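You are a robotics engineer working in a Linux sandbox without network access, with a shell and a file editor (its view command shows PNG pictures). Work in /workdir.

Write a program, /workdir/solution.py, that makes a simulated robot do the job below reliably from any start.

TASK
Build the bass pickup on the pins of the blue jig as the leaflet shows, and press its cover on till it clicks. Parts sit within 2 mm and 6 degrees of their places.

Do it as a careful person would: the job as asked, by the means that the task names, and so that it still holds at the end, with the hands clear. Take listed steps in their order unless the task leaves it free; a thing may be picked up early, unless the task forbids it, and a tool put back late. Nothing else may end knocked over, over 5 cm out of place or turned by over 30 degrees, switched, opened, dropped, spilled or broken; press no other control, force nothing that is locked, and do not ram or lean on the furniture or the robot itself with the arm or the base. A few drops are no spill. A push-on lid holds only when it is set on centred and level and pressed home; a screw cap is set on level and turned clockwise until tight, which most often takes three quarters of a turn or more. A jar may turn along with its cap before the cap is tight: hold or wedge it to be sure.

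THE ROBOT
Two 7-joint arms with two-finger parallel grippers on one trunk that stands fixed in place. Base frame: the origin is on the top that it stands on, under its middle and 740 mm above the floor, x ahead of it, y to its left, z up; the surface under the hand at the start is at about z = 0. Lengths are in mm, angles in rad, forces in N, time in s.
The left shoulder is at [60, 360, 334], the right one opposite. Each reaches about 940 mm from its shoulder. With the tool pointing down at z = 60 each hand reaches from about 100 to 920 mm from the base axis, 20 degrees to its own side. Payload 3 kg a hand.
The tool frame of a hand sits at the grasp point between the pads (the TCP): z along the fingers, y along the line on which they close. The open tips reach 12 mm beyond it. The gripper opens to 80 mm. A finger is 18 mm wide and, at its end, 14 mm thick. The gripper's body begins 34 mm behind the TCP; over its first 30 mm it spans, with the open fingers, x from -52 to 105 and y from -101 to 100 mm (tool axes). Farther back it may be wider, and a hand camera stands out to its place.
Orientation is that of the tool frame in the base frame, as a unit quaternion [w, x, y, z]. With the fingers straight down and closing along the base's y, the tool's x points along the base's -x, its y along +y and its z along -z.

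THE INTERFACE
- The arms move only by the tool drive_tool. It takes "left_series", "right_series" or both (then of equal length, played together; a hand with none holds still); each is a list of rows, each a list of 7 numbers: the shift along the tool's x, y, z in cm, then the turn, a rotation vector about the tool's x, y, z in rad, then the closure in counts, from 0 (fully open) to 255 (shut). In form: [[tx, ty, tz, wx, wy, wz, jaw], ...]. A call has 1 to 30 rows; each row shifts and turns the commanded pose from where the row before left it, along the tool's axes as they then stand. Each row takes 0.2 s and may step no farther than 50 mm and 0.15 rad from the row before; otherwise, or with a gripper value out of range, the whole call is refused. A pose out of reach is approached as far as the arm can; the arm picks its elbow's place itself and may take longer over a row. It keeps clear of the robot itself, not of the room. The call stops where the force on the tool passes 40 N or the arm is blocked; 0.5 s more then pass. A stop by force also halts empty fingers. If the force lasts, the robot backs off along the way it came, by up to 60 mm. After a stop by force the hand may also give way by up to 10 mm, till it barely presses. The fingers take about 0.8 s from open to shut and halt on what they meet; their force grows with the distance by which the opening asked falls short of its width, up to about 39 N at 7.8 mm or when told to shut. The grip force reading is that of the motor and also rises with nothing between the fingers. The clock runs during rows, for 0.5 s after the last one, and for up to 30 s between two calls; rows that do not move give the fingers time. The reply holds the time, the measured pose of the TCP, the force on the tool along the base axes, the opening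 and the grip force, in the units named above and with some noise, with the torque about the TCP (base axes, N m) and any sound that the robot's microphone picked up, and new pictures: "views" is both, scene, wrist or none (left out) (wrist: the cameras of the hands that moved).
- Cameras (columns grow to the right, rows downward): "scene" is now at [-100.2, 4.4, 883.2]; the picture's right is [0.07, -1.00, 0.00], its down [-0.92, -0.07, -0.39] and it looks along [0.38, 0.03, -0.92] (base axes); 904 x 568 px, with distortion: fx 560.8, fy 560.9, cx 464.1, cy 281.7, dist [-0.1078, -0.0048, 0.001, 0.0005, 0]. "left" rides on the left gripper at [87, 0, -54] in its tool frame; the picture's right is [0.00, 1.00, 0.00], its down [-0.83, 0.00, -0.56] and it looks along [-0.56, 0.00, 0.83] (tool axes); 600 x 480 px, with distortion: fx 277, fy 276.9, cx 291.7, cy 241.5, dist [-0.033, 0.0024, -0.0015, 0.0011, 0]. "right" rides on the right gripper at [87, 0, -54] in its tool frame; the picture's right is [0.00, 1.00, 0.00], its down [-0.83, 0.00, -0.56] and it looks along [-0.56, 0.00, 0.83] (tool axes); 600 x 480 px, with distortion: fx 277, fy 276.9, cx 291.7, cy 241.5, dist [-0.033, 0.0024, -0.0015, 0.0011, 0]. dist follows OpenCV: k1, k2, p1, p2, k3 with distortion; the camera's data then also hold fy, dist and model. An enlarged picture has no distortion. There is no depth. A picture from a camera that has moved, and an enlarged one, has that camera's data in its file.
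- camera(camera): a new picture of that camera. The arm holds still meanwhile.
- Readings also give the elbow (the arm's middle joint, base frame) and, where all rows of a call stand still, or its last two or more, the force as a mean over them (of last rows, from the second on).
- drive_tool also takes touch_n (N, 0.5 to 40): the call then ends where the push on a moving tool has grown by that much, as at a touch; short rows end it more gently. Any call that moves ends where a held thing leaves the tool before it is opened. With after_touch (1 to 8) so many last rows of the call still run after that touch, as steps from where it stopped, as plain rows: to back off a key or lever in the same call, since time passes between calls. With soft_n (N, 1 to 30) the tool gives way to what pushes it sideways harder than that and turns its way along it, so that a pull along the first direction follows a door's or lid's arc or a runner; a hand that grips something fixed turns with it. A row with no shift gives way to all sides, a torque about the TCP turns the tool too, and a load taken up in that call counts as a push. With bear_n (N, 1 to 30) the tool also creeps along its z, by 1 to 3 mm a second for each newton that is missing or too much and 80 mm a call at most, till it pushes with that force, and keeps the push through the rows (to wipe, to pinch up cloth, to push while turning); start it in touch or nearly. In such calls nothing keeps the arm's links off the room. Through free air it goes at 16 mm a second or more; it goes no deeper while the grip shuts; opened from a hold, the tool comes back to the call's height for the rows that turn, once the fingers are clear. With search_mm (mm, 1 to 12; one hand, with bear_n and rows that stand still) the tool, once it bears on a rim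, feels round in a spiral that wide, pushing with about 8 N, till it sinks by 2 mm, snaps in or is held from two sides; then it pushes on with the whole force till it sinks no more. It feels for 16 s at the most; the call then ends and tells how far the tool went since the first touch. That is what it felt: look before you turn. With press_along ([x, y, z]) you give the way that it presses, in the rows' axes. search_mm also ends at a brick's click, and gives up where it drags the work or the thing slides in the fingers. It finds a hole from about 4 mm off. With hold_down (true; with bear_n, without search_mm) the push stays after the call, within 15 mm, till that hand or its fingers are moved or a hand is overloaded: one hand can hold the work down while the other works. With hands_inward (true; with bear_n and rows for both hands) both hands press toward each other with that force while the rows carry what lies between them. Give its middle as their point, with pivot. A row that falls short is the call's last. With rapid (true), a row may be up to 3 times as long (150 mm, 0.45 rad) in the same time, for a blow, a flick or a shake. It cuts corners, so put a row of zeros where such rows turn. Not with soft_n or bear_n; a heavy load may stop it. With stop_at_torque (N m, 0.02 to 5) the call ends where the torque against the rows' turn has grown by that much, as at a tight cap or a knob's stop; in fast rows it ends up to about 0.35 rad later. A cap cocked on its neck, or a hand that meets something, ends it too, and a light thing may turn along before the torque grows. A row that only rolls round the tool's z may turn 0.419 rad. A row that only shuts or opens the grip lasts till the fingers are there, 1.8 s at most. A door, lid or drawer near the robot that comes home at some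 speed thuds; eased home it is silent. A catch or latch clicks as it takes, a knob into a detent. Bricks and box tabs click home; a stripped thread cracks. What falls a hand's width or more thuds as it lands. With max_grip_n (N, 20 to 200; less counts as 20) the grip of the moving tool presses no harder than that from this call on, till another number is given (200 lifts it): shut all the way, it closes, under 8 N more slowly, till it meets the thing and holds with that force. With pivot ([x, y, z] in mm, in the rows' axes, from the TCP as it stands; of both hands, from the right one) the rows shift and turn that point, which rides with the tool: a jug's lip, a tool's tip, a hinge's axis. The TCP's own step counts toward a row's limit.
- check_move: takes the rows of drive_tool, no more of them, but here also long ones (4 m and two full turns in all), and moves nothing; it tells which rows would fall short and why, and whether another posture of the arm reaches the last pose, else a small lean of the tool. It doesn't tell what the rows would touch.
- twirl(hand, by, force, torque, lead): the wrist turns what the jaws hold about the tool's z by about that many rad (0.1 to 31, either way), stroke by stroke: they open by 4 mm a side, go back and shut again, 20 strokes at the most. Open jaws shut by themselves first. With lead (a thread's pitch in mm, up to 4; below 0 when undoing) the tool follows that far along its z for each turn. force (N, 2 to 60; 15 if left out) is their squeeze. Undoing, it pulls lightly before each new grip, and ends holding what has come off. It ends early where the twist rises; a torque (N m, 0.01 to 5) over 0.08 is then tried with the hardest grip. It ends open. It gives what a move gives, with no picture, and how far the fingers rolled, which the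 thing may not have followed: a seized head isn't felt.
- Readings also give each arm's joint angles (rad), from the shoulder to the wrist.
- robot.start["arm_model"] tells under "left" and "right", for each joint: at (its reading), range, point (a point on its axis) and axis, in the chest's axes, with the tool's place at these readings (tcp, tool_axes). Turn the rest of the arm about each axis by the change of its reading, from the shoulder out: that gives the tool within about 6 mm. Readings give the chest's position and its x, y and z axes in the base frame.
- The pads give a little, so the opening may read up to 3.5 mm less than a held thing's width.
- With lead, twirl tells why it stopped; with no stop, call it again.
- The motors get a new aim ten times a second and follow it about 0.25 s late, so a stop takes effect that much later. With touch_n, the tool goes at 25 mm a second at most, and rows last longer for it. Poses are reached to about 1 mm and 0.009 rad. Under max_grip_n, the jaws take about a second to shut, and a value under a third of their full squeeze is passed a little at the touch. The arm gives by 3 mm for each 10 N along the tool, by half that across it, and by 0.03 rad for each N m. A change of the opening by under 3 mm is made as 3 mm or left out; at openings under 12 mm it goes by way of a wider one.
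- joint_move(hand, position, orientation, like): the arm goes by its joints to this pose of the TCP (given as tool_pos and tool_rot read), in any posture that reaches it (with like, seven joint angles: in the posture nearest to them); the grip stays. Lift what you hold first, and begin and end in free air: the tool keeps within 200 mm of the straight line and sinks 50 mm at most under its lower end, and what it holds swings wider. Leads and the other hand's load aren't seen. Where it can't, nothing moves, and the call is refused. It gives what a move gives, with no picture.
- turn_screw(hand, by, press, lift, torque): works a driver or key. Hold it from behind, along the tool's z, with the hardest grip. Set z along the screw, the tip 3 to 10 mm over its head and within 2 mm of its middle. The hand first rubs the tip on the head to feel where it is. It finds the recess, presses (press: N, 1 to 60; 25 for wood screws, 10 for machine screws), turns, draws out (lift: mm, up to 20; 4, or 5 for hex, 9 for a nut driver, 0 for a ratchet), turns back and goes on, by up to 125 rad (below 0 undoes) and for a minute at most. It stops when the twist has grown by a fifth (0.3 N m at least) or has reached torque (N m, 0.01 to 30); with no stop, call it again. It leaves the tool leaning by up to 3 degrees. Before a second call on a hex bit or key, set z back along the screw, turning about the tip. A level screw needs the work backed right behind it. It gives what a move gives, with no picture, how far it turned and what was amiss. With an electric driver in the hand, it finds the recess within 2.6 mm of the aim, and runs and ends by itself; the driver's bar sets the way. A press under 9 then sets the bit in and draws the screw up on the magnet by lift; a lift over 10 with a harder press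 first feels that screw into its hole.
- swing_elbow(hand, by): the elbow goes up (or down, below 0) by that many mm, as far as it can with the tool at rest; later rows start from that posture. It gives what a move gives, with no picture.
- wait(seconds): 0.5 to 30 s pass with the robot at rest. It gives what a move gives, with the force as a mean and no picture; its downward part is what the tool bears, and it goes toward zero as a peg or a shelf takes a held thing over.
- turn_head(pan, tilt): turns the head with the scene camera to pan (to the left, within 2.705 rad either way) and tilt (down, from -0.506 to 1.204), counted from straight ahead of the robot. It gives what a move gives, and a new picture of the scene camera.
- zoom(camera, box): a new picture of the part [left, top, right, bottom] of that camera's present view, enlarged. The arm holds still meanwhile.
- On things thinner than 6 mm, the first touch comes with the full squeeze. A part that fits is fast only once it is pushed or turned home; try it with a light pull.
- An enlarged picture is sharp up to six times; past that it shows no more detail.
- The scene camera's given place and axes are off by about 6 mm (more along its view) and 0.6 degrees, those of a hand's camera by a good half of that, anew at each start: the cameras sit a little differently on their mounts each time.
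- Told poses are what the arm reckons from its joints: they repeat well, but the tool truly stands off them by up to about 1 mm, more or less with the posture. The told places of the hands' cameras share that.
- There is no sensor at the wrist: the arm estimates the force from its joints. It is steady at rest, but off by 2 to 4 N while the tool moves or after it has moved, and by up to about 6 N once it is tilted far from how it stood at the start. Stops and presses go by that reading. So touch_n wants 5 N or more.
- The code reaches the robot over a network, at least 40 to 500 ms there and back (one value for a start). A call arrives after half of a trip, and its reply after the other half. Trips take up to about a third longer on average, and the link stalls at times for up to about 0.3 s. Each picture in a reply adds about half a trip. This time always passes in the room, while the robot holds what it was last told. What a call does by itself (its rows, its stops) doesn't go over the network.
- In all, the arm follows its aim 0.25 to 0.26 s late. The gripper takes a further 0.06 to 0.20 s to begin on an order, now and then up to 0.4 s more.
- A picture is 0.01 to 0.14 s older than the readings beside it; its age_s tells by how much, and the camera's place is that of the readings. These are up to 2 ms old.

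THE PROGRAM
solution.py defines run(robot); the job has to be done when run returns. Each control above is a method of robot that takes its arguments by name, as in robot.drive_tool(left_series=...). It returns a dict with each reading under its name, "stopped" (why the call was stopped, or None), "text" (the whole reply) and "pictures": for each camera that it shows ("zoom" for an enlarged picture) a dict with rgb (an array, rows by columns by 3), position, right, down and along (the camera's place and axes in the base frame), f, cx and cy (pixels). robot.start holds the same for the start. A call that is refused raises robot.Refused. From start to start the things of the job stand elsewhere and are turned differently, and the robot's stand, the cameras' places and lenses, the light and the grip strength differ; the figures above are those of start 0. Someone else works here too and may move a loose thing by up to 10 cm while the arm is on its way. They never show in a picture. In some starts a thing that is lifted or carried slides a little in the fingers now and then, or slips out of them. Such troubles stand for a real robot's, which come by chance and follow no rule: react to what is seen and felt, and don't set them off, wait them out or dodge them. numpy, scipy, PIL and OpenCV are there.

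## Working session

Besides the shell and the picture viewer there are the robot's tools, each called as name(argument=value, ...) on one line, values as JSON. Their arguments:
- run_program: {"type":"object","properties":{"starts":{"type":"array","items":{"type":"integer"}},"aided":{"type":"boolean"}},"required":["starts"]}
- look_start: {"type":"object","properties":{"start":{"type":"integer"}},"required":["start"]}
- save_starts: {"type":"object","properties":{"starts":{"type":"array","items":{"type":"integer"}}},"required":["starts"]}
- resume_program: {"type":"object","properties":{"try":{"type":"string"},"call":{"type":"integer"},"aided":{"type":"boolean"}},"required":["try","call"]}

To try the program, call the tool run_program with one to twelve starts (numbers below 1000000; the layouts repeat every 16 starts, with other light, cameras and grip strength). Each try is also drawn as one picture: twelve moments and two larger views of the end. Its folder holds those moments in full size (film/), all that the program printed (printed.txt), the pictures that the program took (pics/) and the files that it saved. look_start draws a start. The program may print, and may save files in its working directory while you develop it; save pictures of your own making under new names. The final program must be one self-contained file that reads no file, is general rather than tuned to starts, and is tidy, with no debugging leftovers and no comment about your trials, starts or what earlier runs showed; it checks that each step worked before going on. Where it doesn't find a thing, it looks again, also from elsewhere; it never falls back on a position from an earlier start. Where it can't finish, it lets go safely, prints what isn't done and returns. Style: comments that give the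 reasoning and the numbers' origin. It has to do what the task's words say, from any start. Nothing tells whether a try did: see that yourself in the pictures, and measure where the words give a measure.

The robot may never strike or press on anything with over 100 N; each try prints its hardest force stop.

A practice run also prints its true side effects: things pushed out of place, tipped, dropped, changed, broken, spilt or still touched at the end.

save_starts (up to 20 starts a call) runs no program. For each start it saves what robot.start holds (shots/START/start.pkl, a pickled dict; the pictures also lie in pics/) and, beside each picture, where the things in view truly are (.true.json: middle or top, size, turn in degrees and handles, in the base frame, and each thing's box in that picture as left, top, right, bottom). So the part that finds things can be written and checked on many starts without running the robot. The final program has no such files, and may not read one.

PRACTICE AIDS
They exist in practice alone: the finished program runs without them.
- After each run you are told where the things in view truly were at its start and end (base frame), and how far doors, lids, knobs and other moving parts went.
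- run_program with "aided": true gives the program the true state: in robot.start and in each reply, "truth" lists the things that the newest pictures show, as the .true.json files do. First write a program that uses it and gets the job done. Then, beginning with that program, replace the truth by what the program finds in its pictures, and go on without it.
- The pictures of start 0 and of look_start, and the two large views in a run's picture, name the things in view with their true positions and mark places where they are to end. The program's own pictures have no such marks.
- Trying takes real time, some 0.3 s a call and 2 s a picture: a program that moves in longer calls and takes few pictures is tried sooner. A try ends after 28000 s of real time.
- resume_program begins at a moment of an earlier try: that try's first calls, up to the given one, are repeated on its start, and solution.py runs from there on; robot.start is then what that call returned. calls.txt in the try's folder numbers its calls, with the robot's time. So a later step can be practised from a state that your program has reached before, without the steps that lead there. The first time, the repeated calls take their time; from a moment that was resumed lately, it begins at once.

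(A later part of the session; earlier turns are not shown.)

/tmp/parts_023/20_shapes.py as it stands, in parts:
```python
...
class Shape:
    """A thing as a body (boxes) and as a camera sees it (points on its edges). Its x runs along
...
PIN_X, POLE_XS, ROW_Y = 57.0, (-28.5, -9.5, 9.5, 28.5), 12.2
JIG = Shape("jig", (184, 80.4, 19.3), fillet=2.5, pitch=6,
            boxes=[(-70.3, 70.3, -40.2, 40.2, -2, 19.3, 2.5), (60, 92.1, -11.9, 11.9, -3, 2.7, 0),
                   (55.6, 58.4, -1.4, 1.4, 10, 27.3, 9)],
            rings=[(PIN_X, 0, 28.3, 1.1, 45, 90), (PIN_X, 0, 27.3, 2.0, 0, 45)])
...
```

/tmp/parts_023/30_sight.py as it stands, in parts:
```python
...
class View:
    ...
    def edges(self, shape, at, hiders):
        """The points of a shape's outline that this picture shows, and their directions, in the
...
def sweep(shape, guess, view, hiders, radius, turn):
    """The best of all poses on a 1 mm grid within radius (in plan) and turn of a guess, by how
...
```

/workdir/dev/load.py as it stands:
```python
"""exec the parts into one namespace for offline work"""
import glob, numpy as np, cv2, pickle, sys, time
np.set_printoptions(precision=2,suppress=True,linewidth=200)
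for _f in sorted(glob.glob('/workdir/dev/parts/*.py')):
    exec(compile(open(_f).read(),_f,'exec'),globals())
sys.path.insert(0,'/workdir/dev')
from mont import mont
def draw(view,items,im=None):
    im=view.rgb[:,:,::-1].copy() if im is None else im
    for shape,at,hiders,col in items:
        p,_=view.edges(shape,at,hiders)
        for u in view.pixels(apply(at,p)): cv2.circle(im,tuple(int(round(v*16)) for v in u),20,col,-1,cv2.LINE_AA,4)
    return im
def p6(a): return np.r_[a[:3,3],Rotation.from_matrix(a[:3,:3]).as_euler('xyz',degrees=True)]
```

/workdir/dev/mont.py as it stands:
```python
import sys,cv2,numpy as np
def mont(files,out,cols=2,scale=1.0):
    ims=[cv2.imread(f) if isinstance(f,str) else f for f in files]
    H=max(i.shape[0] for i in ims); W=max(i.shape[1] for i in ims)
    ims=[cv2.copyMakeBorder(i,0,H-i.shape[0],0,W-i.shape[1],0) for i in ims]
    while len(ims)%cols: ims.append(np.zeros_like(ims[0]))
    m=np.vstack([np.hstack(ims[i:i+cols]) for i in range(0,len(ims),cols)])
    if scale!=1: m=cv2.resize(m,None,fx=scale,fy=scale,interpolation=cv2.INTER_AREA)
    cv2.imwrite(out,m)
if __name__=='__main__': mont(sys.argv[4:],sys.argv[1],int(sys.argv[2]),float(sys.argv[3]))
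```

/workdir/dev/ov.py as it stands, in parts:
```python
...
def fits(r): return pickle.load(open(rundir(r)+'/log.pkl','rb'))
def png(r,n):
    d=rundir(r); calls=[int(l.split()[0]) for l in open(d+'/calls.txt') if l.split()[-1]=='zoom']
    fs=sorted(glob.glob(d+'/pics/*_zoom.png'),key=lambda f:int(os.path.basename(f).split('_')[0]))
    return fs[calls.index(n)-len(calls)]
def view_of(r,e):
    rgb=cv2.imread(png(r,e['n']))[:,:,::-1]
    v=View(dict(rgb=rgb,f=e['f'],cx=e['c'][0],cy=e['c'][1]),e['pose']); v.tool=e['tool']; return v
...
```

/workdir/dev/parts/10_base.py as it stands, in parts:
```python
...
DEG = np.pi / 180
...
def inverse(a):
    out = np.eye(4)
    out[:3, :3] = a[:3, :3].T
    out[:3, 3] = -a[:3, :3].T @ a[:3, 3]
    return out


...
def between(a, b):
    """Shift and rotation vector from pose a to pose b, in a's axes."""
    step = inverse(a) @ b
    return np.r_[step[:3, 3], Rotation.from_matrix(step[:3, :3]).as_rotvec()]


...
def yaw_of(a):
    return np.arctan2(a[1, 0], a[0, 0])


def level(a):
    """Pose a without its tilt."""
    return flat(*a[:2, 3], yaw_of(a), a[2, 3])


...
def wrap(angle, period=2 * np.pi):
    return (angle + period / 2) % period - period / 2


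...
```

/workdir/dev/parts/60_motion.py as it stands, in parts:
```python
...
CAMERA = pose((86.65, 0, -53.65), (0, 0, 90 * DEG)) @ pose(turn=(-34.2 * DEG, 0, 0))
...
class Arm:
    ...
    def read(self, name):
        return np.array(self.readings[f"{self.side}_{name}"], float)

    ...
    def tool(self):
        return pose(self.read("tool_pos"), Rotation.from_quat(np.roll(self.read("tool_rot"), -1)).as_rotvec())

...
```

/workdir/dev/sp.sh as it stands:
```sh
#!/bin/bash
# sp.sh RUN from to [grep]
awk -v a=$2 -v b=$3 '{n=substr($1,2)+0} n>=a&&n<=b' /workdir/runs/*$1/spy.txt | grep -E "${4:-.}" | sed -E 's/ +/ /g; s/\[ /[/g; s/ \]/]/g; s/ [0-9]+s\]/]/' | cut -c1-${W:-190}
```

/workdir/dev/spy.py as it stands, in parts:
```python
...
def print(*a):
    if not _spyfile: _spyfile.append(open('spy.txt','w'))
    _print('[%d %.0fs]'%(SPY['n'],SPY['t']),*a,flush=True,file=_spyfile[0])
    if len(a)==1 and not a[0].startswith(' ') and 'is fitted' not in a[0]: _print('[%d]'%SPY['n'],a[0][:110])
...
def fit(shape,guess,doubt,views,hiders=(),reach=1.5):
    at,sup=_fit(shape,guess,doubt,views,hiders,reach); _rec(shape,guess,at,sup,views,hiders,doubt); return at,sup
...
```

run_program(starts=[62,50,51,63], aided=true)

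```text
start 62: the program ran to its end; ended at 475 s after 297 calls; force stops 0; side effects: none; picture: runs/030_start62/film.png
truly, at the start (base frame, mm): brass baseplate middle [215.0, 154.0, 7.0], turned 29.0 degrees; ceramic bar magnet middle [130.0, -179.0, 4.0], turned -67.0 degrees; maple spacer middle [367.0, -225.0, 4.0], turned -103.0 degrees; wound coil middle [337.0, 187.0, 7.0], turned -109.0 degrees; maple spacer middle [438.0, -194.0, 4.0], turned -107.0 degrees; wound coil middle [228.0, -10.0, 7.0], turned 74.0 degrees; steel pole piece middle [86.0, -112.0, 12.0], turned -3.0 degrees; steel pole piece middle [499.0, -83.0, 12.0], turned 36.0 degrees; steel pole piece middle [410.0, -57.0, 12.0], turned 105.0 degrees; steel pole piece middle [416.0, -288.0, 12.0], turned 134.0 degrees; steel pole piece middle [469.0, -83.0, 12.0], turned -140.0 degrees; steel pole piece middle [486.0, -182.0, 12.0], turned 109.0 degrees; steel pole piece middle [186.0, -193.0, 12.0], turned -81.0 degrees; steel pole piece middle [314.0, -190.0, 12.0], turned 23.0 degrees; cream pickup cover middle [439.0, 204.0, 12.0], turned -116.0 degrees; bass pickup leaflet middle [627.0, -7.0, 133.0], turned -90.0 degrees
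truly, at the end (base frame, mm): brass baseplate middle [340.0, -8.0, 27.0], turned 90.0 degrees; ceramic bar magnet middle [340.0, -8.0, 26.0], turned -90.0 degrees; wound coil middle [324.0, -8.0, 37.0], turned -90.0 degrees; maple spacer middle [361.0, -8.0, 26.0], turned -90.0 degrees; wound coil middle [352.0, -7.0, 37.0], turned 90.0 degrees; steel pole piece middle [86.0, -112.0, 12.0], turned -3.0 degrees; steel pole piece middle [499.0, -83.0, 12.0], turned 36.0 degrees; steel pole piece middle [410.0, -57.0, 12.0], turned 105.0 degrees; steel pole piece middle [416.0, -288.0, 12.0], turned 134.0 degrees; steel pole piece middle [469.0, -83.0, 12.0], turned -140.0 degrees; steel pole piece middle [486.0, -182.0, 12.0], turned 109.0 degrees; steel pole piece middle [186.0, -193.0, 12.0], turned -81.0 degrees; steel pole piece middle [314.0, -190.0, 12.0], turned 23.0 degrees; cream pickup cover middle [439.0, 204.0, 12.0], turned -116.0 degrees; ukulele neck leaflet middle [627.0, 448.0, 133.0], turned -90.0 degrees
[72] MISS spacer across -2.0
[101] MISS spacer along -1.7
[126] MISS magnet along 1.4
[150] MISS coil along -2.0
[161] fitting the coil: the coil does not sit at its place
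[212] MISS coil across 2.0
[223] fitting the coil: the coil does not sit at its place
[262] fitting the coil: no loose coil is in sight
[297] not done: DEV no grip fits the coil, and the steps after it

start 50: the program ran to its end; ended at 322 s after 219 calls; force stops 0; side effects: none; picture: runs/030_start50/film.png
truly, at the start (base frame, mm): brass baseplate middle [146.0, -77.0, 7.0], turned 10.0 degrees; ceramic bar magnet middle [360.0, 67.0, 4.0], turned 49.0 degrees; maple spacer middle [285.0, -265.0, 4.0], turned -107.0 degrees; wound coil middle [240.0, 155.0, 7.0], turned 82.0 degrees; maple spacer middle [346.0, -268.0, 4.0], turned -92.0 degrees; wound coil middle [357.0, -149.0, 7.0], turned -11.0 degrees; steel pole piece middle [221.0, 53.0, 12.0], turned 110.0 degrees; steel pole piece middle [353.0, -69.0, 12.0], turned 177.0 degrees; steel pole piece middle [109.0, -176.0, 12.0], turned -151.0 degrees; steel pole piece middle [219.0, -144.0, 12.0], turned -16.0 degrees; steel pole piece middle [420.0, -31.0, 12.0], turned -65.0 degrees; steel pole piece middle [384.0, -27.0, 12.0], turned 145.0 degrees; steel pole piece middle [400.0, -305.0, 12.0], turned -56.0 degrees; cream pickup cover middle [158.0, 166.0, 12.0], turned -110.0 degrees; bass pickup leaflet middle [547.0, -80.0, 133.0], turned -90.0 degrees; ukulele neck leaflet middle [577.0, 398.0, 133.0], turned -90.0 degrees
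truly, at the end (base frame, mm): brass baseplate middle [290.0, -57.0, 27.0], turned 90.0 degrees; maple spacer middle [311.0, -57.0, 26.0], turned -90.0 degrees; wound coil middle [279.0, -57.0, 37.0], turned 90.0 degrees; maple spacer middle [269.0, -57.0, 26.0], turned -90.0 degrees; wound coil middle [302.0, -56.0, 37.0], turned -89.0 degrees; steel pole piece middle [221.0, 53.0, 12.0], turned 110.0 degrees; steel pole piece middle [353.0, -69.0, 12.0], turned 177.0 degrees; steel pole piece middle [109.0, -176.0, 12.0], turned -151.0 degrees; steel pole piece middle [219.0, -144.0, 12.0], turned -16.0 degrees; steel pole piece middle [420.0, -31.0, 12.0], turned -65.0 degrees; steel pole piece middle [384.0, -27.0, 12.0], turned 145.0 degrees; steel pole piece middle [400.0, -305.0, 12.0], turned -56.0 degrees; cream pickup cover middle [158.0, 166.0, 12.0], turned -110.0 degrees; ukulele neck leaflet middle [577.0, 398.0, 133.0], turned -90.0 degrees
[80] MISS spacer along -1.6
[107] MISS spacer along -1.5
[129] MISS magnet across -2.2
[180] MISS coil across 2.0
[191] fitting the coil: the coil does not sit at its place
[215] not done: DEV stop, and the steps after it

start 51: the program ran to its end; ended at 802 s after 510 calls; force stops 0; side effects: none; picture: runs/030_start51/film.png
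truly, at the start (base frame, mm): brass baseplate middle [170.0, 111.0, 7.0], turned -179.0 degrees; ceramic bar magnet middle [395.0, -127.0, 4.0], turned -154.0 degrees; maple spacer middle [282.0, -224.0, 4.0], turned -125.0 degrees; wound coil middle [286.0, 117.0, 7.0], turned -94.0 degrees; maple spacer middle [379.0, -278.0, 4.0], turned -100.0 degrees; wound coil middle [345.0, 11.0, 7.0], turned -81.0 degrees; steel pole piece middle [126.0, -32.0, 12.0], turned -95.0 degrees; steel pole piece middle [330.0, -293.0, 12.0], turned -167.0 degrees; steel pole piece middle [449.0, -270.0, 12.0], turned -132.0 degrees; steel pole piece middle [373.0, -219.0, 5.0], turned -101.0 degrees; steel pole piece middle [236.0, -96.0, 12.0], turned 93.0 degrees; steel pole piece middle [388.0, -25.0, 12.0], turned 135.0 degrees; steel pole piece middle [212.0, 29.0, 12.0], turned -126.0 degrees; steel pole piece middle [209.0, -61.0, 12.0], turned -123.0 degrees; cream pickup cover middle [395.0, 169.0, 12.0], turned 98.0 degrees; bass pickup leaflet middle [580.0, -83.0, 133.0], turned -89.0 degrees
truly, at the end (base frame, mm): brass baseplate middle [290.0, -58.0, 27.0], turned 90.0 degrees; ceramic bar magnet middle [395.0, -127.0, 4.0], turned -154.0 degrees; maple spacer middle [282.0, -224.0, 4.0], turned -125.0 degrees; wound coil middle [286.0, 117.0, 7.0], turned -94.0 degrees; maple spacer middle [379.0, -278.0, 4.0], turned -100.0 degrees; wound coil middle [220.0, 224.0, 7.0], turned 121.0 degrees; steel pole piece middle [126.0, -32.0, 12.0], turned -95.0 degrees; steel pole piece middle [330.0, -293.0, 12.0], turned -167.0 degrees; steel pole piece middle [449.0, -270.0, 12.0], turned -132.0 degrees; steel pole piece middle [373.0, -219.0, 5.0], turned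 -101.0 degrees; steel pole piece middle [236.0, -96.0, 12.0], turned 93.0 degrees; steel pole piece middle [388.0, -25.0, 12.0], turned 135.0 degrees; steel pole piece middle [212.0, 29.0, 12.0], turned -126.0 degrees; steel pole piece middle [221.0, 104.0, 12.0], turned -123.0 degrees; cream pickup cover middle [395.0, 169.0, 12.0], turned 98.0 degrees; ukulele neck leaflet middle [577.0, 398.0, 133.0], turned -90.0 degrees
[80] fitting the baseplate: the baseplate does not go in
[147] fitting the baseplate: the baseplate does not go in
[216] fitting the baseplate: the baseplate does not go in
[285] fitting the baseplate: the baseplate does not go in
[352] fitting the baseplate: the baseplate does not go in
[429] fitting the baseplate: the baseplate does not sit at its place
[504] not done: fitting the baseplate, and the steps after it

start 63: the program ran to its end; ended at 431 s after 340 calls; force stops 0; side effects: none; picture: runs/030_start63/film.png
truly, at the start (base frame, mm): brass baseplate middle [221.0, 49.0, 7.0], turned -5.0 degrees; ceramic bar magnet middle [134.0, -96.0, 4.0], turned 127.0 degrees; maple spacer middle [387.0, -182.0, 4.0], turned -83.0 degrees; wound coil middle [334.0, 229.0, 7.0], turned -73.0 degrees; maple spacer middle [473.0, -43.0, 4.0], turned -86.0 degrees; wound coil middle [439.0, 100.0, 7.0], turned -84.0 degrees; steel pole piece middle [399.0, 30.0, 12.0], turned 75.0 degrees; steel pole piece middle [268.0, 144.0, 12.0], turned -13.0 degrees; steel pole piece middle [333.0, -259.0, 12.0], turned 140.0 degrees; steel pole piece middle [131.0, 16.0, 12.0], turned 8.0 degrees; steel pole piece middle [267.0, -298.0, 12.0], turned -154.0 degrees; steel pole piece middle [225.0, -248.0, 12.0], turned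 15.0 degrees; steel pole piece middle [389.0, -2.0, 12.0], turned -164.0 degrees; steel pole piece middle [350.0, -116.0, 12.0], turned 105.0 degrees; cream pickup cover middle [448.0, 259.0, 12.0], turned -7.0 degrees; bass pickup leaflet middle [635.0, 35.0, 133.0], turned -90.0 degrees
truly, at the end (base frame, mm): brass baseplate middle [340.0, 43.0, 27.0], turned -90.0 degrees; ceramic bar magnet middle [134.0, -96.0, 4.0], turned 127.0 degrees; maple spacer middle [361.0, 43.0, 25.0], turned -90.0 degrees; wound coil middle [334.0, 229.0, 7.0], turned -73.0 degrees; maple spacer middle [395.0, 40.0, 19.0], turned 43.0 degrees; wound coil middle [439.0, 100.0, 7.0], turned -84.0 degrees; steel pole piece middle [399.0, 30.0, 12.0], turned 75.0 degrees; steel pole piece middle [268.0, 144.0, 12.0], turned -13.0 degrees; steel pole piece middle [333.0, -259.0, 12.0], turned 140.0 degrees; steel pole piece middle [131.0, 16.0, 12.0], turned 8.0 degrees; steel pole piece middle [267.0, -298.0, 12.0], turned -154.0 degrees; steel pole piece middle [225.0, -248.0, 12.0], turned 15.0 degrees; steel pole piece middle [389.0, -2.0, 12.0], turned -164.0 degrees; steel pole piece middle [350.0, -116.0, 12.0], turned 105.0 degrees; cream pickup cover middle [448.0, 259.0, 12.0], turned -7.0 degrees; ukulele neck leaflet middle [627.0, 498.0, 133.0], turned -90.0 degrees
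[32] fitting the baseplate: the baseplate is not where it was seen
[100] MISS spacer across 1.4
[111] fitting the spacer: the spacer does not sit at its place
[140] fitting the spacer: the spacer does not sit at its place
[198] fitting the spacer: the spacer does not sit at its place
[221] fitting the spacer: the fingers closed to 0.0 mm, which is not the spacer
[286] fitting the spacer: the spacer does not sit at its place
[305] fitting the spacer: the fingers met something on their way down
[337] fitting the spacer: the fingers closed to 0.0 mm, which is not the spacer
[337] not done: fitting the spacer, and the steps after it
```

```bash
cd /workdir && W=250 dev/sp.sh 030_start51 0 82 "" | cut -c1-185 | grep -v "drive_tool" | head -42; python3 dev/ov.py 030_start51 pics/m.png 2 0.8 3 7 $(W=250 dev/sp.sh 030_start51 20 50 "check_(hold|base)" | head -2 | sed -E 's/\].*//; s/\[//')
```

```text
[5] fit calibrate fingers pic 4 sup 0.87 d [-10.06 -0.27 20.56 -0.04 -0.33 0.39] at [0.93 -3.27 0.71 -0.04 -0.33 0.39]
[10] fit calibrate fingers pic 9 sup 0.79 d [-18.58 4.17 19.68 -0.08 -0.23 -0.02] at [-3.59 0.17 -0.17 -0.08 -0.23 -0.02]
[15] FIND {'jig': 1} -> ji(293,-51|83) 0.7s
[19] fit find_jig jig pic 19 sup 0.88 d [-0.58 0.61 0.76 0.05 -0.03 0.16] at [290.13 -57.54 0.41 0.07 -0.06 90.15]
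[20] fit find_jig jig pic 20 sup 0.77 d [-0.03 0.13 0.12 0.05 -0.1 0.07] at [290. -57.57 0.53 0.11 -0.16 90.21]
[20] scene corr [-2.94 -7.75 0. 0. 0. 0.22] jig [290. -57.57 0.53 0.11 -0.16 90.21]
[28] FIND {'block': 1, 'cover': 1, 'baseplate': 1, 'coil': 2, 'magnet': 1, 'spacer': 2, 'pole': 8} -> bl(203,-244|86) co(392,170|91) ba(168,109|91) co(284,116|100) co(343,11|98) ma(394,
[28] PLAN baseplate [168. 109.] seat right lean 0 yaw -179 open 60.4 cost 1.4 to [290. -58.] q [1.27 0.39 -0. 2.41 0. 0.35 -1.89] 0.2s
[32] fit examine baseplate pic 32 sup 0.93 d [0.1 0.51 0.32 0.11 0.13 -0.32] at [169.45 110.76 -0.31 0.06 0.07 0.78]
[33] fit examine coil pic 33 sup 0.92 d [0.54 0.44 -0.8 0.01 -0.01 0.] at [285.82 116.94 -0.33 0.11 -0.05 86.13]
[33] PLAN baseplate [169. 111.] seat right lean -0 yaw -179 open 60.4 cost 0.6 to [290. -58.] q [1.26 0.39 0. 2.4 -0. 0.35 -1.89] 0.2s
[36] drive {'touch_n': 8} off [0.23 0.46 0.14 -0.06 0.18 0.2] F [-0.7 0.2 3.] T [-0.06 -0.09 -0.03] z 15.5
[37] took baseplate w 52.1 hold [-38.18 -0.38 15.84 179.95 -0.18 -0.09]
[41] fit check_hold baseplate pic 41 sup 0.97 d [-0.02 -0.29 0.06 0.24 0.09 -0.13] at [289.38 -57.64 64.26 0.1 0.47 -89.76]
[42] fit check_base jig pic 42 sup 0.84 d [0.19 -0.39 -0.97 -0.02 -0.15 -0.46] at [290.39 -56.38 -0.44 -0.02 -0.15 89.76]
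[43] drive {'touch_n': 12} off [0.51 -0.1 -0.18 0.01 -0.12 0.12] F [-3. 0.3 -0.3] T [-0.05 -0.4 -0.06] z 47.9
[44] drive {'touch_n': 12} off [0.33 -0.27 -9.18 -0.07 -0.2 -0.04] F [-0.5 -0.9 2.6] T [0.08 -0.17 0.04] z 43.9
[46] fit check_hold baseplate pic 46 sup 0.99 d [0.26 -0.07 0.2 -0.31 -0.14 -0.03] at [290.43 -56.94 67.85 -0.32 0.18 -90.32]
[47] fit check_base jig pic 47 sup 0.87 d [-0.08 -0.46 -0.95 0.01 0.14 -0.39] at [289.86 -56.45 -1.39 0. 0.14 90.37]
[48] drive {'touch_n': 12} off [0.33 -0.21 0.27 0.12 -0.19 0.11] F [-2. -3. 1.8] T [0.41 -0.35 -0.03] z 46.4
[49] drive {'touch_n': 12} off [-0.59 -0.65 -10.93 0.12 -0.19 0.11] F [-3. -1.8 2.6] T [0.21 -0.43 -0.16] z 44.6
[51] fit check_hold baseplate pic 51 sup 0.98 d [0.23 0.01 0.14 -0.18 -0.06 0.03] at [290.08 -56.51 68.79 -0.06 -0.04 -89.71]
[52] fit check_base jig pic 52 sup 0.81 d [-0.18 0.23 -0.13 -0.15 0.37 0.24] at [289.63 -56.63 -1.52 -0.15 0.37 90.61]
[53] drive {'touch_n': 12} off [0.5 -0.15 0.41 0.27 -0.19 0.01] F [-2. 0.3 1.4] T [0.03 -0.3 0.01] z 46.1
[54] drive {'touch_n': 12} off [-0.01 -0.71 -10.89 0.11 -0.03 0.01] F [-2.6 -1.2 0.7] T [0.15 -0.36 -0.11] z 44.4
[56] fit check_hold baseplate pic 56 sup 0.98 d [-0.09 0. 0.15 -0. 0.27 -0.01] at [290.05 -55.88 69.3 0.35 0.01 -89.36]
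[57] fit check_base jig pic 57 sup 0.82 d [-0.04 -0.17 -0.07 -0.16 0.32 0.01] at [289.79 -56.67 -1.6 -0.16 0.32 90.62]
[58] drive {'touch_n': 12} off [0.4 -0.07 -0.07 0.1 -0.08 0.03] F [-3.3 -1.8 1.] T [0.07 -0.32 -0.04] z 46.5
[59] drive {'touch_n': 12} off [0.23 -0.16 -2.17 -0.22 -0.25 0.02] F [-4.5 -0.1 7.] T [0.37 -0.12 -0.09] z 35.6
[61] fit check_hold baseplate pic 61 sup 0.97 d [0.08 -0.02 0.11 -0.03 0.02 0.03] at [290.01 -57.43 57.44 0.17 -0.22 -89.35]
[62] fit check_base jig pic 62 sup 0.85 d [-0.39 0.32 0.04 -0.21 0.03 0.31] at [289.47 -56.06 -1.55 -0.21 0.03 90.92]
[63] drive {'touch_n': 12} off [0.83 -0.72 -0.01 0.02 0.02 -0.02] F [-2.2 0.2 3.] T [-0.08 -0.29 -0.04] z 46.2
[64] drive {'touch_n': 12} off [0.42 -0.97 -11.21 0.02 0.02 -0.02] F [-3.1 1.4 3.7] T [-0.02 -0.32 -0.06] z 44.4
[66] fit check_hold baseplate pic 66 sup 0.98 d [-0.09 0. -0.09 0.1 0.03 -0.03] at [288.47 -56.29 68.87 0.26 -0.01 -89.02]
[67] fit check_base jig pic 67 sup 0.86 d [-0.44 -0.13 0.02 -0.32 0.2 -0.16] at [289.61 -56.5 -1.53 -0.32 0.2 90.76]
[68] drive {'touch_n': 12} off [0. -0.22 0.72 0.01 -0.18 -0.15] F [-2.6 -1.4 1.4] T [0.09 -0.33 -0.12] z 45.7
[69] drive {'touch_n': 12} off [0.53 -0.45 -10.47 0.01 -0.18 -0.15] F [-4. -0.9 2.4] T [0.09 -0.39 -0.11] z 43.9
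[71] fit check_hold baseplate pic 71 sup 0.98 d [0.04 0. 0.03 0.02 -0.05 0.] at [289.66 -57.13 68.01 0.28 -0.06 -88.99]
[72] fit check_base jig pic 72 sup 0.86 d [0.36 0.01 0.01 -0.22 0.15 0.06] at [289.59 -56.14 -1.52 -0.22 0.15 90.82]
[73] drive {'touch_n': 12} off [0.67 -0.55 0.54 0.12 -0.08 -0.09] F [-2.2 0.2 1.1] T [0.1 -0.4 -0.03] z 45.8
[74] drive {'touch_n': 12} off [1.22 0. -11.26 0.12 -0.08 -0.09] F [-5.5 -1.7 9.4] T [-0.18 -0.42 -0.03] z 44.6
[76] fit check_hold baseplate pic 76 sup 0.98 d [-0.07 -0. -0.02 0.07 0.05 -0.02] at [288.46 -54.76 69.08 0.36 -0.01 -89.03]Traceback (most recent call last):
  File "/workdir/dev/ov.py", line 18, in <module>
    im=cv2.imread(png(r,abs(n)))
                  ~~~^^^^^^^^^^
  File "/workdir/dev/ov.py", line 10, in png
    return fs[calls.index(n)-len(calls)]
              ~~~~~~~~~~~^^^
ValueError: 3 is not in list
```

View /workdir/pics/m.png

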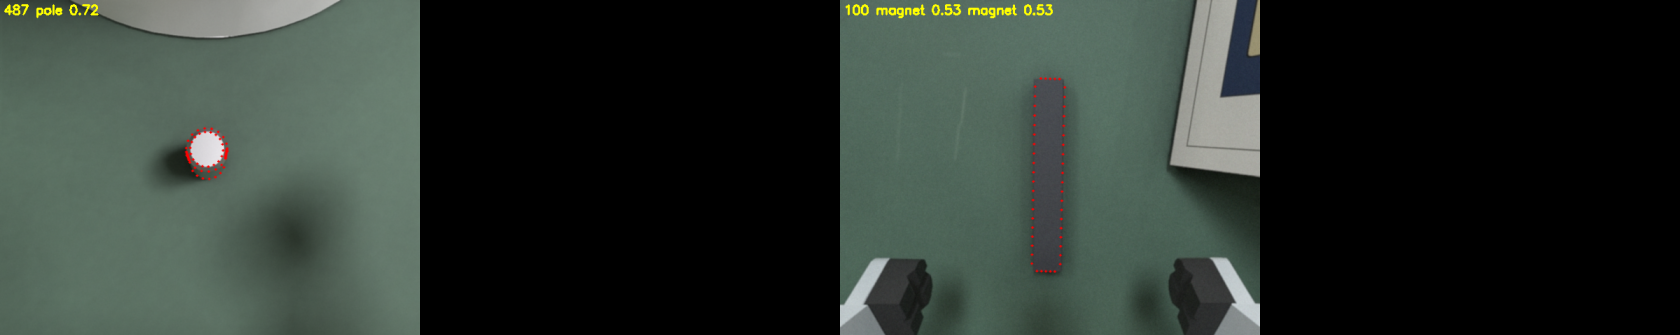

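```bash
cd /workdir && python3 dev/ov.py 030_start51 pics/m.png 2 1.0 20 42 52 -52; for d in runs/02[3-9]_start* runs/030*; do [ -f $d/spy.txt ] && grep -E "find_jig|check_base jig" $d/spy.txt | head -4 | tail -3 | sed -E 's/ +/ /g; s/\[ /[/g; s/.*sup ([0-9.]+).* at \[([^]]*)\]/\1 \2/' | awk -v d=${d#runs/} 'BEGIN{printf "%s ",d} NR==1{x=$2;y=$3;z=$4;w=$7; printf "z %.1f | ",z} NR>1{printf "%s d %.1f %.1f %.1f yaw %.2f | ",$1,$2-x,$3-y,$4-z,$7-w} END{print ""}'; done
```

```text
023_start0 z 0.9 | 0.81 d -0.7 1.3 -0.4 yaw 0.17 | 0.79 d -1.3 0.9 -0.3 yaw -0.19 | 
023_start1 z 0.5 | 0.86 d -0.2 0.2 0.0 yaw -0.03 | 0.80 d -0.3 0.2 -0.2 yaw -0.39 | 
023_start10 z 0.4 | 0.89 d 0.4 -0.5 -0.7 yaw 0.04 | 0.78 d 0.0 -0.4 -0.6 yaw -0.21 | 
023_start11 z 0.2 | 0.82 d 0.2 1.6 -0.7 yaw -0.67 | 0.69 d -0.8 0.9 -0.0 yaw -0.53 | 
023_start12 z 1.3 | 0.91 d 0.0 -0.2 -0.1 yaw 0.05 | 0.76 d -0.7 0.7 -0.6 yaw -0.14 | 
023_start13 
023_start15 z 0.1 | 0.87 d 0.4 0.7 0.7 yaw -0.08 | 0.80 d 0.0 0.8 0.5 yaw -0.04 | 
023_start4 z 0.3 | 0.91 d 0.8 -0.0 0.9 yaw -0.21 | 0.74 d 0.7 0.1 0.4 yaw -0.43 | 
023_start6 z 0.5 | 0.92 d 0.3 -0.7 0.2 yaw 0.17 | 0.76 d 0.9 -0.2 0.3 yaw 0.01 | 
023_start7 z 0.7 | 0.87 d 0.3 1.3 0.0 yaw -0.17 | 0.74 d -0.5 1.1 -0.1 yaw -0.27 | 
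023_start8 z 0.4 | 0.91 d 1.1 -0.2 -1.1 yaw -0.50 | 0.62 d -0.6 -0.1 -0.2 yaw -0.33 | 
023_start9 z 0.3 | 0.90 d 0.1 1.4 0.2 yaw 0.35 | 0.82 d -0.2 1.0 0.5 yaw -0.04 | 
024_start13 z 0.4 | 0.96 d -0.2 0.0 0.9 yaw -0.18 | 0.83 d -0.5 0.2 -0.1 yaw -0.24 | 
024_start3 z 0.9 | 0.87 d -0.2 1.2 -0.4 yaw -0.17 | 0.80 d -0.5 1.4 -0.7 yaw -0.53 | 
024_start32 z 0.3 | 0.83 d 0.3 0.0 -0.0 yaw 0.14 | 0.71 d -0.1 -0.1 0.2 yaw -0.36 | 
024_start34 z 0.3 | 0.91 d -0.1 -0.3 0.9 yaw -0.08 | 0.79 d -0.2 0.2 0.3 yaw 0.25 | 
024_start38 z -0.3 | 0.96 d -0.9 -0.3 1.2 yaw 0.23 | 0.65 d -0.8 -0.3 0.4 yaw 0.47 | 
024_start5 z 0.5 | 0.88 d -0.6 1.1 0.1 yaw 0.00 | 0.76 d -1.2 0.6 -0.1 yaw -0.45 | 
028_start36 z 0.6 | 0.96 d 0.2 -0.5 0.8 yaw 0.04 | 0.78 d -0.2 0.5 0.3 yaw -0.39 | 
028_start39 z 0.2 | 0.82 d -0.3 0.5 0.2 yaw -0.32 | 0.70 d -0.8 0.0 0.5 yaw -0.45 | 
028_start45 z 0.3 | 0.93 d -0.5 -0.2 0.4 yaw -0.20 | 0.81 d -0.4 0.4 0.5 yaw -0.11 | 
028_start46 z 0.2 | 0.82 d -0.0 0.4 0.1 yaw -0.08 | 0.81 d -0.3 -0.0 0.3 yaw -0.47 | 
028_start48 z 0.3 | 0.93 d -0.1 0.2 0.2 yaw -0.12 | 0.74 d -0.6 0.2 0.0 yaw -0.38 | 
028_start54 z 0.2 | 0.89 d -0.5 -0.0 0.2 yaw -0.17 | 0.73 d 1.3 0.1 0.7 yaw 0.39 | 
030_start50 z 0.4 | 0.97 d -0.0 -0.3 0.2 yaw 0.07 | 0.85 d 0.0 -0.1 0.1 yaw 0.14 | 
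030_start51 z 0.5 | 0.84 d 0.4 1.2 -1.0 yaw -0.45 | 0.87 d -0.1 1.1 -1.9 yaw 0.16 | 
030_start62 z -0.2 | 0.84 d -0.2 0.8 0.2 yaw -0.18 | 0.70 d -1.0 -0.2 0.0 yaw -0.40 | 
030_start63 z 0.3 | 0.90 d -0.1 0.4 0.1 yaw -0.18 | 0.77 d -0.0 0.2 -0.1 yaw -0.22 | 
```

View /workdir/pics/m.png

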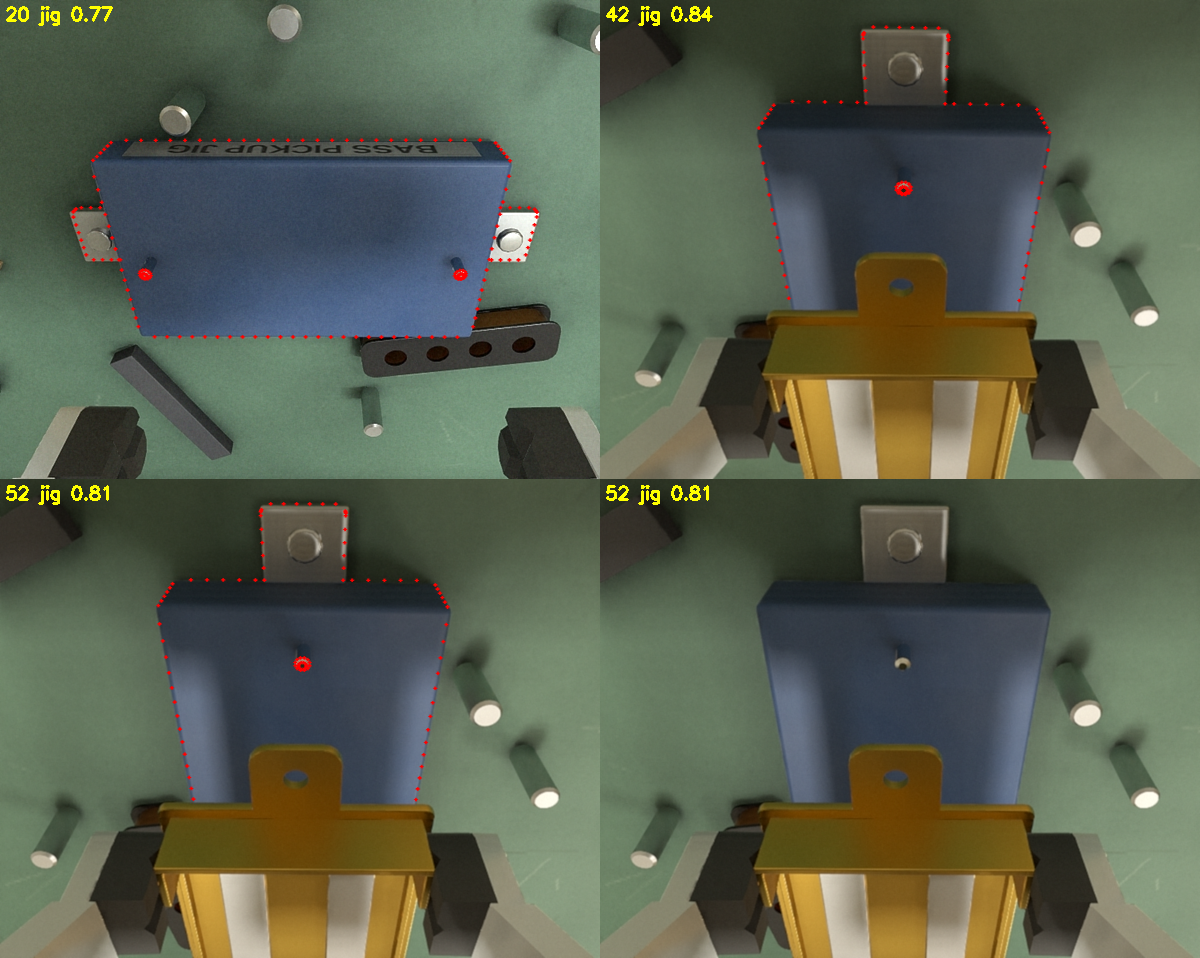

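```bash
cd /workdir && cat > dev/chroma.py <<'E'
__name__='x'
exec(open('/workdir/dev/ov.py').read())
np.set_printoptions(precision=2,suppress=True,linewidth=200)
def tint(v,lum,chroma):
    im=v.image; m=np.log(im).mean(2,keepdims=True)
    v.image=np.float32(lum*np.exp(m)+chroma*110*(np.log(im)-m)); v.maps={}
runs=[os.path.basename(d) for d in sorted(glob.glob('/workdir/runs/0[23]*_start*')) if os.path.exists(d+'/log.pkl') and os.path.basename(d)[:3]>='023']
for lum,chroma in((None,None),(0.5,2),(0.25,2.5),(0.0,3)):
    D=[];rep=[]
    for name in runs:
        L=[r for r in fits(name) if r['shape']=='jig']
        if len(L)<4: continue
        res=[]
        for r in L[1:10]:
            v=view_of(name,r)
            if lum is not None: tint(v,lum,chroma)
            g=sweep(JIG,level(res[0][0] if res else r['at']),v,r['hiders'],3,DEG)
            at,s=fit(JIG,g,(3,3,.7,.2,.2,2),[v],r['hiders'],0.8); at,s=fit(JIG,level(at),(3,3,.7,.2,.2,2),[v],r['hiders'],0.8)
            res.append((at,s,abs(v.tool[:3,0]@at[:3,0])>.8,np.sign(v.tool[:3,0]@at[:3,0]),tuple(np.round((inverse(v.tool@CAMERA)@v.pose)[:3,3],0))))
        ends=[x for x in res if x[2]]; sides=[x for x in res[1:] if not x[2]]
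        if ends and sides and ends[0][4]==sides[0][4]:
            d=between(sides[0][0],ends[0][0]); D.append([d[0]*ends[0][3],d[1],d[2],d[5]/DEG,ends[0][1],sides[0][1],sides[0][0][2,3]])
        if name=='030_start51': rep=np.array([[*x[0][:3,3],yaw_of(x[0])/DEG,x[1]] for x in res[:5]])
    D=np.array(D); print(lum,chroma,len(D),'mean',D.mean(0),'std',D.std(0),'max',abs(D[:,:4]).max(0)); print(rep)
E
timeout 560 python3 dev/chroma.py
```

```text
None None 23 mean [-0.34 -0.39  0.13  0.16  0.89  0.76  0.45] std [0.32 0.3  0.46 0.2  0.05 0.04 0.26] max [0.97 1.16 1.39 0.6 ]
[[289.99 -57.57   0.53  90.21   0.77]
 [290.4  -56.36  -0.53  89.75   0.84]
 [290.34 -56.84  -0.15  89.76   0.89]
 [290.24 -56.68  -0.19  89.82   0.84]
 [290.43 -56.78  -0.16  89.81   0.84]]
0.5 2 23 mean [-0.51 -0.47  0.19  0.15  0.9   0.77  0.39] std [0.31 0.24 0.33 0.15 0.03 0.03 0.26] max [1.2  0.91 0.95 0.51]
[[290.02 -57.56   0.54  90.27   0.79]
 [289.9  -56.33   0.4   90.15   0.86]
 [289.88 -56.83   0.75  90.17   0.9 ]
 [289.79 -56.66   0.76  90.14   0.84]
 [289.99 -56.82   0.75  90.14   0.87]]
0.25 2.5 23 mean [-0.54 -0.59  0.19  0.05  0.86  0.72  0.35] std [0.29 0.24 0.33 0.12 0.06 0.04 0.26] max [1.19 1.06 0.87 0.31]
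[[290.16 -57.56   0.51  90.24   0.82]
 [289.91 -56.22   0.35  90.12   0.79]
 [289.89 -56.73   0.71  90.15   0.82]
 [289.81 -56.57   0.72  90.11   0.8 ]
 [289.99 -56.77   0.7   90.14   0.81]]
0.0 3 23 mean [-0.57 -0.65  0.21 -0.04  0.79  0.7   0.31] std [0.3  0.26 0.33 0.14 0.06 0.03 0.27] max [1.2  1.14 0.91 0.35]
[[290.18 -57.56   0.46  90.15   0.76]
 [289.95 -56.2    0.32  90.06   0.78]
 [289.89 -56.73   0.7   90.15   0.77]
 [289.82 -56.57   0.71  90.07   0.78]
 [290.01 -56.78   0.67  90.07   0.81]]
```

```bash
cd /workdir && cat > dev/pins.py <<'E'
__name__='x'
exec(open('/workdir/dev/ov.py').read())
import copy
np.set_printoptions(precision=2,suppress=True,linewidth=200)
def tint(v,lum,chroma):
    im=v.image; m=np.log(im).mean(2,keepdims=True)
    v.image=np.float32(lum*np.exp(m)+chroma*110*(np.log(im)-m)); v.maps={}
runs=[os.path.basename(d) for d in sorted(glob.glob('/workdir/runs/0[23]*_start*')) if os.path.exists(d+'/log.pkl') and os.path.basename(d)[:3]>='023']
E=JIG.edges
groups={'pin':E[:,2]>20,'tab':(abs(E[:,0])>70.4)&(E[:,2]<4),'bottom':(E[:,2]<3)&(E[:,12]>1)&(abs(E[:,0])<70.4)&(abs(E[:,5])<.5),'top':(E[:,2]>15)&(E[:,2]<20)&(abs(E[:,5])<.5),'post':(abs(E[:,5])>.5)&(E[:,2]<20)&(E[:,2]>3)}
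R={}
for name in runs:
    L=[r for r in fits(name) if r['shape']=='jig']
    for r in L[1:3]:
        v=view_of(name,r); raw=v.image; tint(v,.5,2)
        at,s=fit(JIG,level(r['at']),(3,3,.7,.2,.2,2),[v],r['hiders'],0.8); at,s=fit(JIG,level(at),(3,3,.7,.2,.2,2),[v],r['hiders'],0.8)
        end=abs(v.tool[:3,0]@at[:3,0])>.8
        for g,m in groups.items():
            sh=copy.copy(JIG); sh.edges=E[m]
            a,s=fit(sh,at,(1,1,.001,.001,.001,.001),[v],r['hiders'],0.8)
            if s: R.setdefault((end,g),[]).append([*(v.tool[:3,:2].T@(a[:3,3]-at[:3,3])),s])
for k,x in sorted(R.items()): x=np.array(x); print(k,len(x),x.mean(0),x.std(0))
E
timeout 560 python3 dev/pins.py
```

```text
(np.False_, 'bottom') 27 [-0.47  0.    0.78] [0.22 0.02 0.19]
(np.False_, 'pin') 27 [0.15 0.03 0.86] [0.05 0.04 0.04]
(np.False_, 'post') 27 [ 0.01 -0.06  1.  ] [0.06 0.06 0.  ]
(np.False_, 'tab') 27 [-0.85  0.33  0.58] [0.26 0.64 0.04]
(np.False_, 'top') 27 [ 0.07 -0.01  1.  ] [0.03 0.02 0.01]
(np.True_, 'bottom') 27 [-0.18  0.    1.  ] [0.1  0.   0.01]
(np.True_, 'pin') 27 [ 0.39 -0.01  0.97] [0.16 0.05 0.05]
(np.True_, 'post') 26 [0.09 0.01 1.  ] [0.05 0.04 0.  ]
(np.True_, 'tab') 27 [-0.5  -0.1   0.92] [0.25 0.06 0.05]
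(np.True_, 'top') 27 [-0.    0.01  1.  ] [0.   0.01 0.  ]
```

```bash
cd /workdir && cat > dev/pins.py <<'E'
__name__='x'
exec(open('/workdir/dev/ov.py').read())
import copy
np.set_printoptions(precision=2,suppress=True,linewidth=200)
def tint(v,lum,chroma):
    im=v.image; m=np.log(im).mean(2,keepdims=True)
    v.image=np.float32(lum*np.exp(m)+chroma*110*(np.log(im)-m)); v.maps={}
runs=[os.path.basename(d) for d in sorted(glob.glob('/workdir/runs/0[23]*_start*')) if os.path.exists(d+'/log.pkl') and os.path.basename(d)[:3]>='023']
V=[]
for name in runs:
    L=[r for r in fits(name) if r['shape']=='jig']
    for i,r in enumerate(L[1:4]):
        v=view_of(name,r); v.raw=v.image; tint(v,.5,2); v.tinted=v.image; V.append((name,i,r,v))
def test(J,label,tinted=True):
    E=J.edges
    groups={'pin':E[:,2]>20,'tab':(abs(E[:,0])>70.4)&(E[:,2]<4),'bottom':(E[:,2]<3)&(E[:,12]>1)&(abs(E[:,0])<70.4)&(abs(E[:,5])<.5)}
    R={};P={}
    for name,i,r,v in V:
        v.image=v.tinted if tinted else v.raw
        at,s=fit(J,level(r['at']),(3,3,.7,.2,.2,2),[v],r['hiders'],0.8); at,s=fit(J,level(at),(3,3,.7,.2,.2,2),[v],r['hiders'],0.8)
        end=abs(v.tool[:3,0]@at[:3,0])>.8; P[name,i]=at,v,s,end
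        for g,m in groups.items():
            if not m.any(): continue
            sh=copy.copy(J); sh.edges=E[m]
            a,s=fit(sh,at,(1,1,.001,.001,.001,.001),[v],r['hiders'],0.8)
            if s: R.setdefault((int(end),g),[]).append([v.tool[:3,0]@(a[:3,3]-at[:3,3]),s])
    D=[]
    for name in runs:
        if (name,2) in P and not P[name,2][3] and np.allclose(*(inverse(P[name,i][1].tool)@P[name,i][1].pose for i in(1,2)),atol=.01):
            (e,ve,se,_),(s,vs,ss,_)=P[name,1],P[name,2]; d=e[:3,3]-s[:3,3]
            D.append([d@ve.tool[:3,0],d@vs.tool[:3,0],d[2],wrap(yaw_of(e)-yaw_of(s),np.pi)/DEG,se,ss,s[2,3]])
    D=np.array(D); print(label,D.mean(0),D.std(0)); print('    ',*['%s %s'%(k,np.mean(x,0)) for k,x in sorted(R.items())])
def jig(bottom=-2,tab=(92.1,-3,2.7),pin=28.3,cut=-9):
    J=Shape("jig", (184, 80.4, 19.3), fillet=2.5, pitch=6,
            boxes=[(-70.3, 70.3, -40.2, 40.2, bottom, 19.3, 2.5), (60, tab[0], -11.9, 11.9, tab[1], tab[2], 0),(55.6, 58.4, -1.4, 1.4, 10, pin-1, 9)],
            rings=[(PIN_X, 0, pin, 1.1, 45, 90), (PIN_X, 0, pin-1, 2.0, 0, 45)])
    J.edges=J.edges[(J.edges[:,5]>.5)|(J.edges[:,[8,11]].min(1)>-.5)] if cut>0 else J.edges
    return J
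if 1:
    test(jig(),'now',False); test(jig(),'tint'); test(jig(cut=1),'cut'); test(jig(cut=1),'cut raw',False); test(jig(bottom=-1,tab=(92.1,-2,2.7)),'-1'); test(jig(bottom=0,tab=(92.1,-1,2.7)),'0')
E
timeout 560 python3 dev/pins.py
```

```text
now [-0.34  0.4   0.15  0.19  0.89  0.77  0.44] [0.32 0.3  0.45 0.22 0.04 0.04 0.26]
     (0, 'bottom') [-0.4   0.87] (0, 'pin') [0.25 0.88] (0, 'tab') [-0.79  0.6 ] (1, 'bottom') [-0.22  0.75] (1, 'pin') [0.18 0.99] (1, 'tab') [-0.61  0.95]
tint [-0.5   0.47  0.2   0.15  0.9   0.77  0.39] [0.31 0.24 0.33 0.15 0.03 0.03 0.26]
     (0, 'bottom') [-0.35  0.87] (0, 'pin') [0.32 0.83] (0, 'tab') [-0.9   0.57] (1, 'bottom') [-0.18  1.  ] (1, 'pin') [0.4  0.97] (1, 'tab') [-0.49  0.91]
cut [-0.21  0.13  0.01  0.18  0.96  0.76  0.46] [0.29 0.23 0.32 0.15 0.05 0.03 0.26]
     (0, 'pin') [0.11 0.83] (0, 'tab') [-1.07  0.63] (1, 'pin') [0.14 0.97] (1, 'tab') [0.72 0.95]
cut raw [-0.17  0.05 -0.07  0.24  0.97  0.77  0.57] [0.28 0.28 0.43 0.28 0.04 0.05 0.26]
     (0, 'pin') [0.07 0.87] (0, 'tab') [-1.08  0.65] (1, 'pin') [0.06 0.99] (1, 'tab') [0.55 0.97]
-1 [-0.31  0.2   0.04  0.09  0.94  0.77  0.44] [0.31 0.23 0.32 0.11 0.03 0.02 0.26]
     (0, 'bottom') [-0.1   0.88] (0, 'pin') [0.19 0.83] (0, 'tab') [-1.1   0.64] (1, 'bottom') [0.02 1.  ] (1, 'pin') [0.22 0.97] (1, 'tab') [-0.44  0.94]
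0 [-0.06 -0.14 -0.15  0.23  0.96  0.78  0.55] [0.3  0.23 0.32 0.16 0.03 0.04 0.27]
     (0, 'bottom') [0.09 0.88] (0, 'pin') [-0.01  0.82] (0, 'tab') [-1.04  0.66] (1, 'bottom') [0.21 1.  ] (1, 'pin') [0.05 0.97] (1, 'tab') [-0.42  0.98]
```

```bash
cd /workdir && python3 - <<'E'
s=open('dev/pins.py').read()
s=s[:s.index('if 1:')]
s=s.replace("-11.9, 11.9, tab[1]","-tab[3], tab[3], tab[1]").replace("tab=(92.1,-3,2.7)","tab=(92.1,-3,2.7,11.9)")
s+='''
for tab in((92,-.2,2.7,11.9),(92,-.2,3.4,11.9),(92,-.2,4.1,11.9),(91.4,-.2,3.4,11.9),(92,-.2,3.4,11.3),(92,-.2,2,11.9)): test(jig(bottom=-.5,tab=tab),tab)
'''
open('dev/pins.py','w').write(s)
E
timeout 560 python3 dev/pins.py; python3 - <<'E'
__name__='x'
exec(open('/workdir/dev/ov.py').read())
a=cv2.imread(png('030_start51',20)); b=cv2.imread(png('030_start51',52))
r=[x for x in fits('030_start51') if x['n']==20][0]
a2=draw(view_of('030_start51',r),[(JIG,r['at'],[],(0,0,255))],a.copy())
cv2.imwrite('/workdir/pics/m.png',np.hstack([cv2.resize(x,None,fx=4,fy=4,interpolation=cv2.INTER_CUBIC) for x in(a[180:290,55:165],a2[180:290,55:165],b[10:120,250:360])]))
E
```

```text
(92, -0.2, 2.7, 11.9) [-0.13  0.08 -0.    0.07  0.98  0.79  0.46] [0.33 0.23 0.31 0.11 0.03 0.02 0.26]
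     (0, 'bottom') [0.02 0.88] (0, 'pin') [0.11 0.83] (0, 'tab') [-0.64  0.65] (1, 'bottom') [0.02 0.97] (1, 'pin') [0.11 0.97] (1, 'tab') [-0.06  0.98]
(92, -0.2, 3.4, 11.9) [-0.13  0.02 -0.08  0.07  0.99  0.86  0.53] [0.33 0.23 0.31 0.12 0.01 0.03 0.25]
     (0, 'bottom') [0.01 0.88] (0, 'pin') [0.13 0.83] (0, 'tab') [-0.48  0.73] (1, 'bottom') [0.02 0.98] (1, 'pin') [0.1  0.97] (1, 'tab') [-0.06  1.  ]
(92, -0.2, 4.1, 11.9) [-0.11 -0.03 -0.12  0.07  0.99  0.91  0.56] [0.33 0.22 0.33 0.08 0.01 0.02 0.24]
     (0, 'bottom') [-0.    0.88] (0, 'pin') [0.1  0.83] (0, 'tab') [-0.11  0.91] (1, 'bottom') [0.06 0.97] (1, 'pin') [0.08 0.97] (1, 'tab') [-0.08  0.98]
(91.4, -0.2, 3.4, 11.9) [-0.07  0.05 -0.01  0.09  0.95  0.82  0.48] [0.31 0.22 0.32 0.1  0.04 0.02 0.26]
     (0, 'bottom') [0.01 0.88] (0, 'pin') [0.11 0.83] (0, 'tab') [-0.47  0.68] (1, 'bottom') [-0.02  0.99] (1, 'pin') [0.07 0.97] (1, 'tab') [0.48 0.99]
(92, -0.2, 3.4, 11.3) [-0.12 -0.   -0.1   0.01  0.9   0.84  0.56] [0.3  0.25 0.32 0.18 0.05 0.04 0.25]
     (0, 'bottom') [-0.02  0.88] (0, 'pin') [0.1  0.83] (0, 'tab') [-0.05  0.54] (1, 'bottom') [0.01 0.86] (1, 'pin') [0.11 0.97] (1, 'tab') [-0.06  0.72]
(92, -0.2, 2, 11.9) [-0.13  0.1   0.03  0.09  0.96  0.77  0.43] [0.33 0.24 0.33 0.1  0.04 0.02 0.26]
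     (0, 'bottom') [0.02 0.88] (0, 'pin') [0.1  0.82] (0, 'tab') [-0.64  0.59] (1, 'bottom') [0.02 0.95] (1, 'pin') [0.11 0.97] (1, 'tab') [-0.06  0.94]
```

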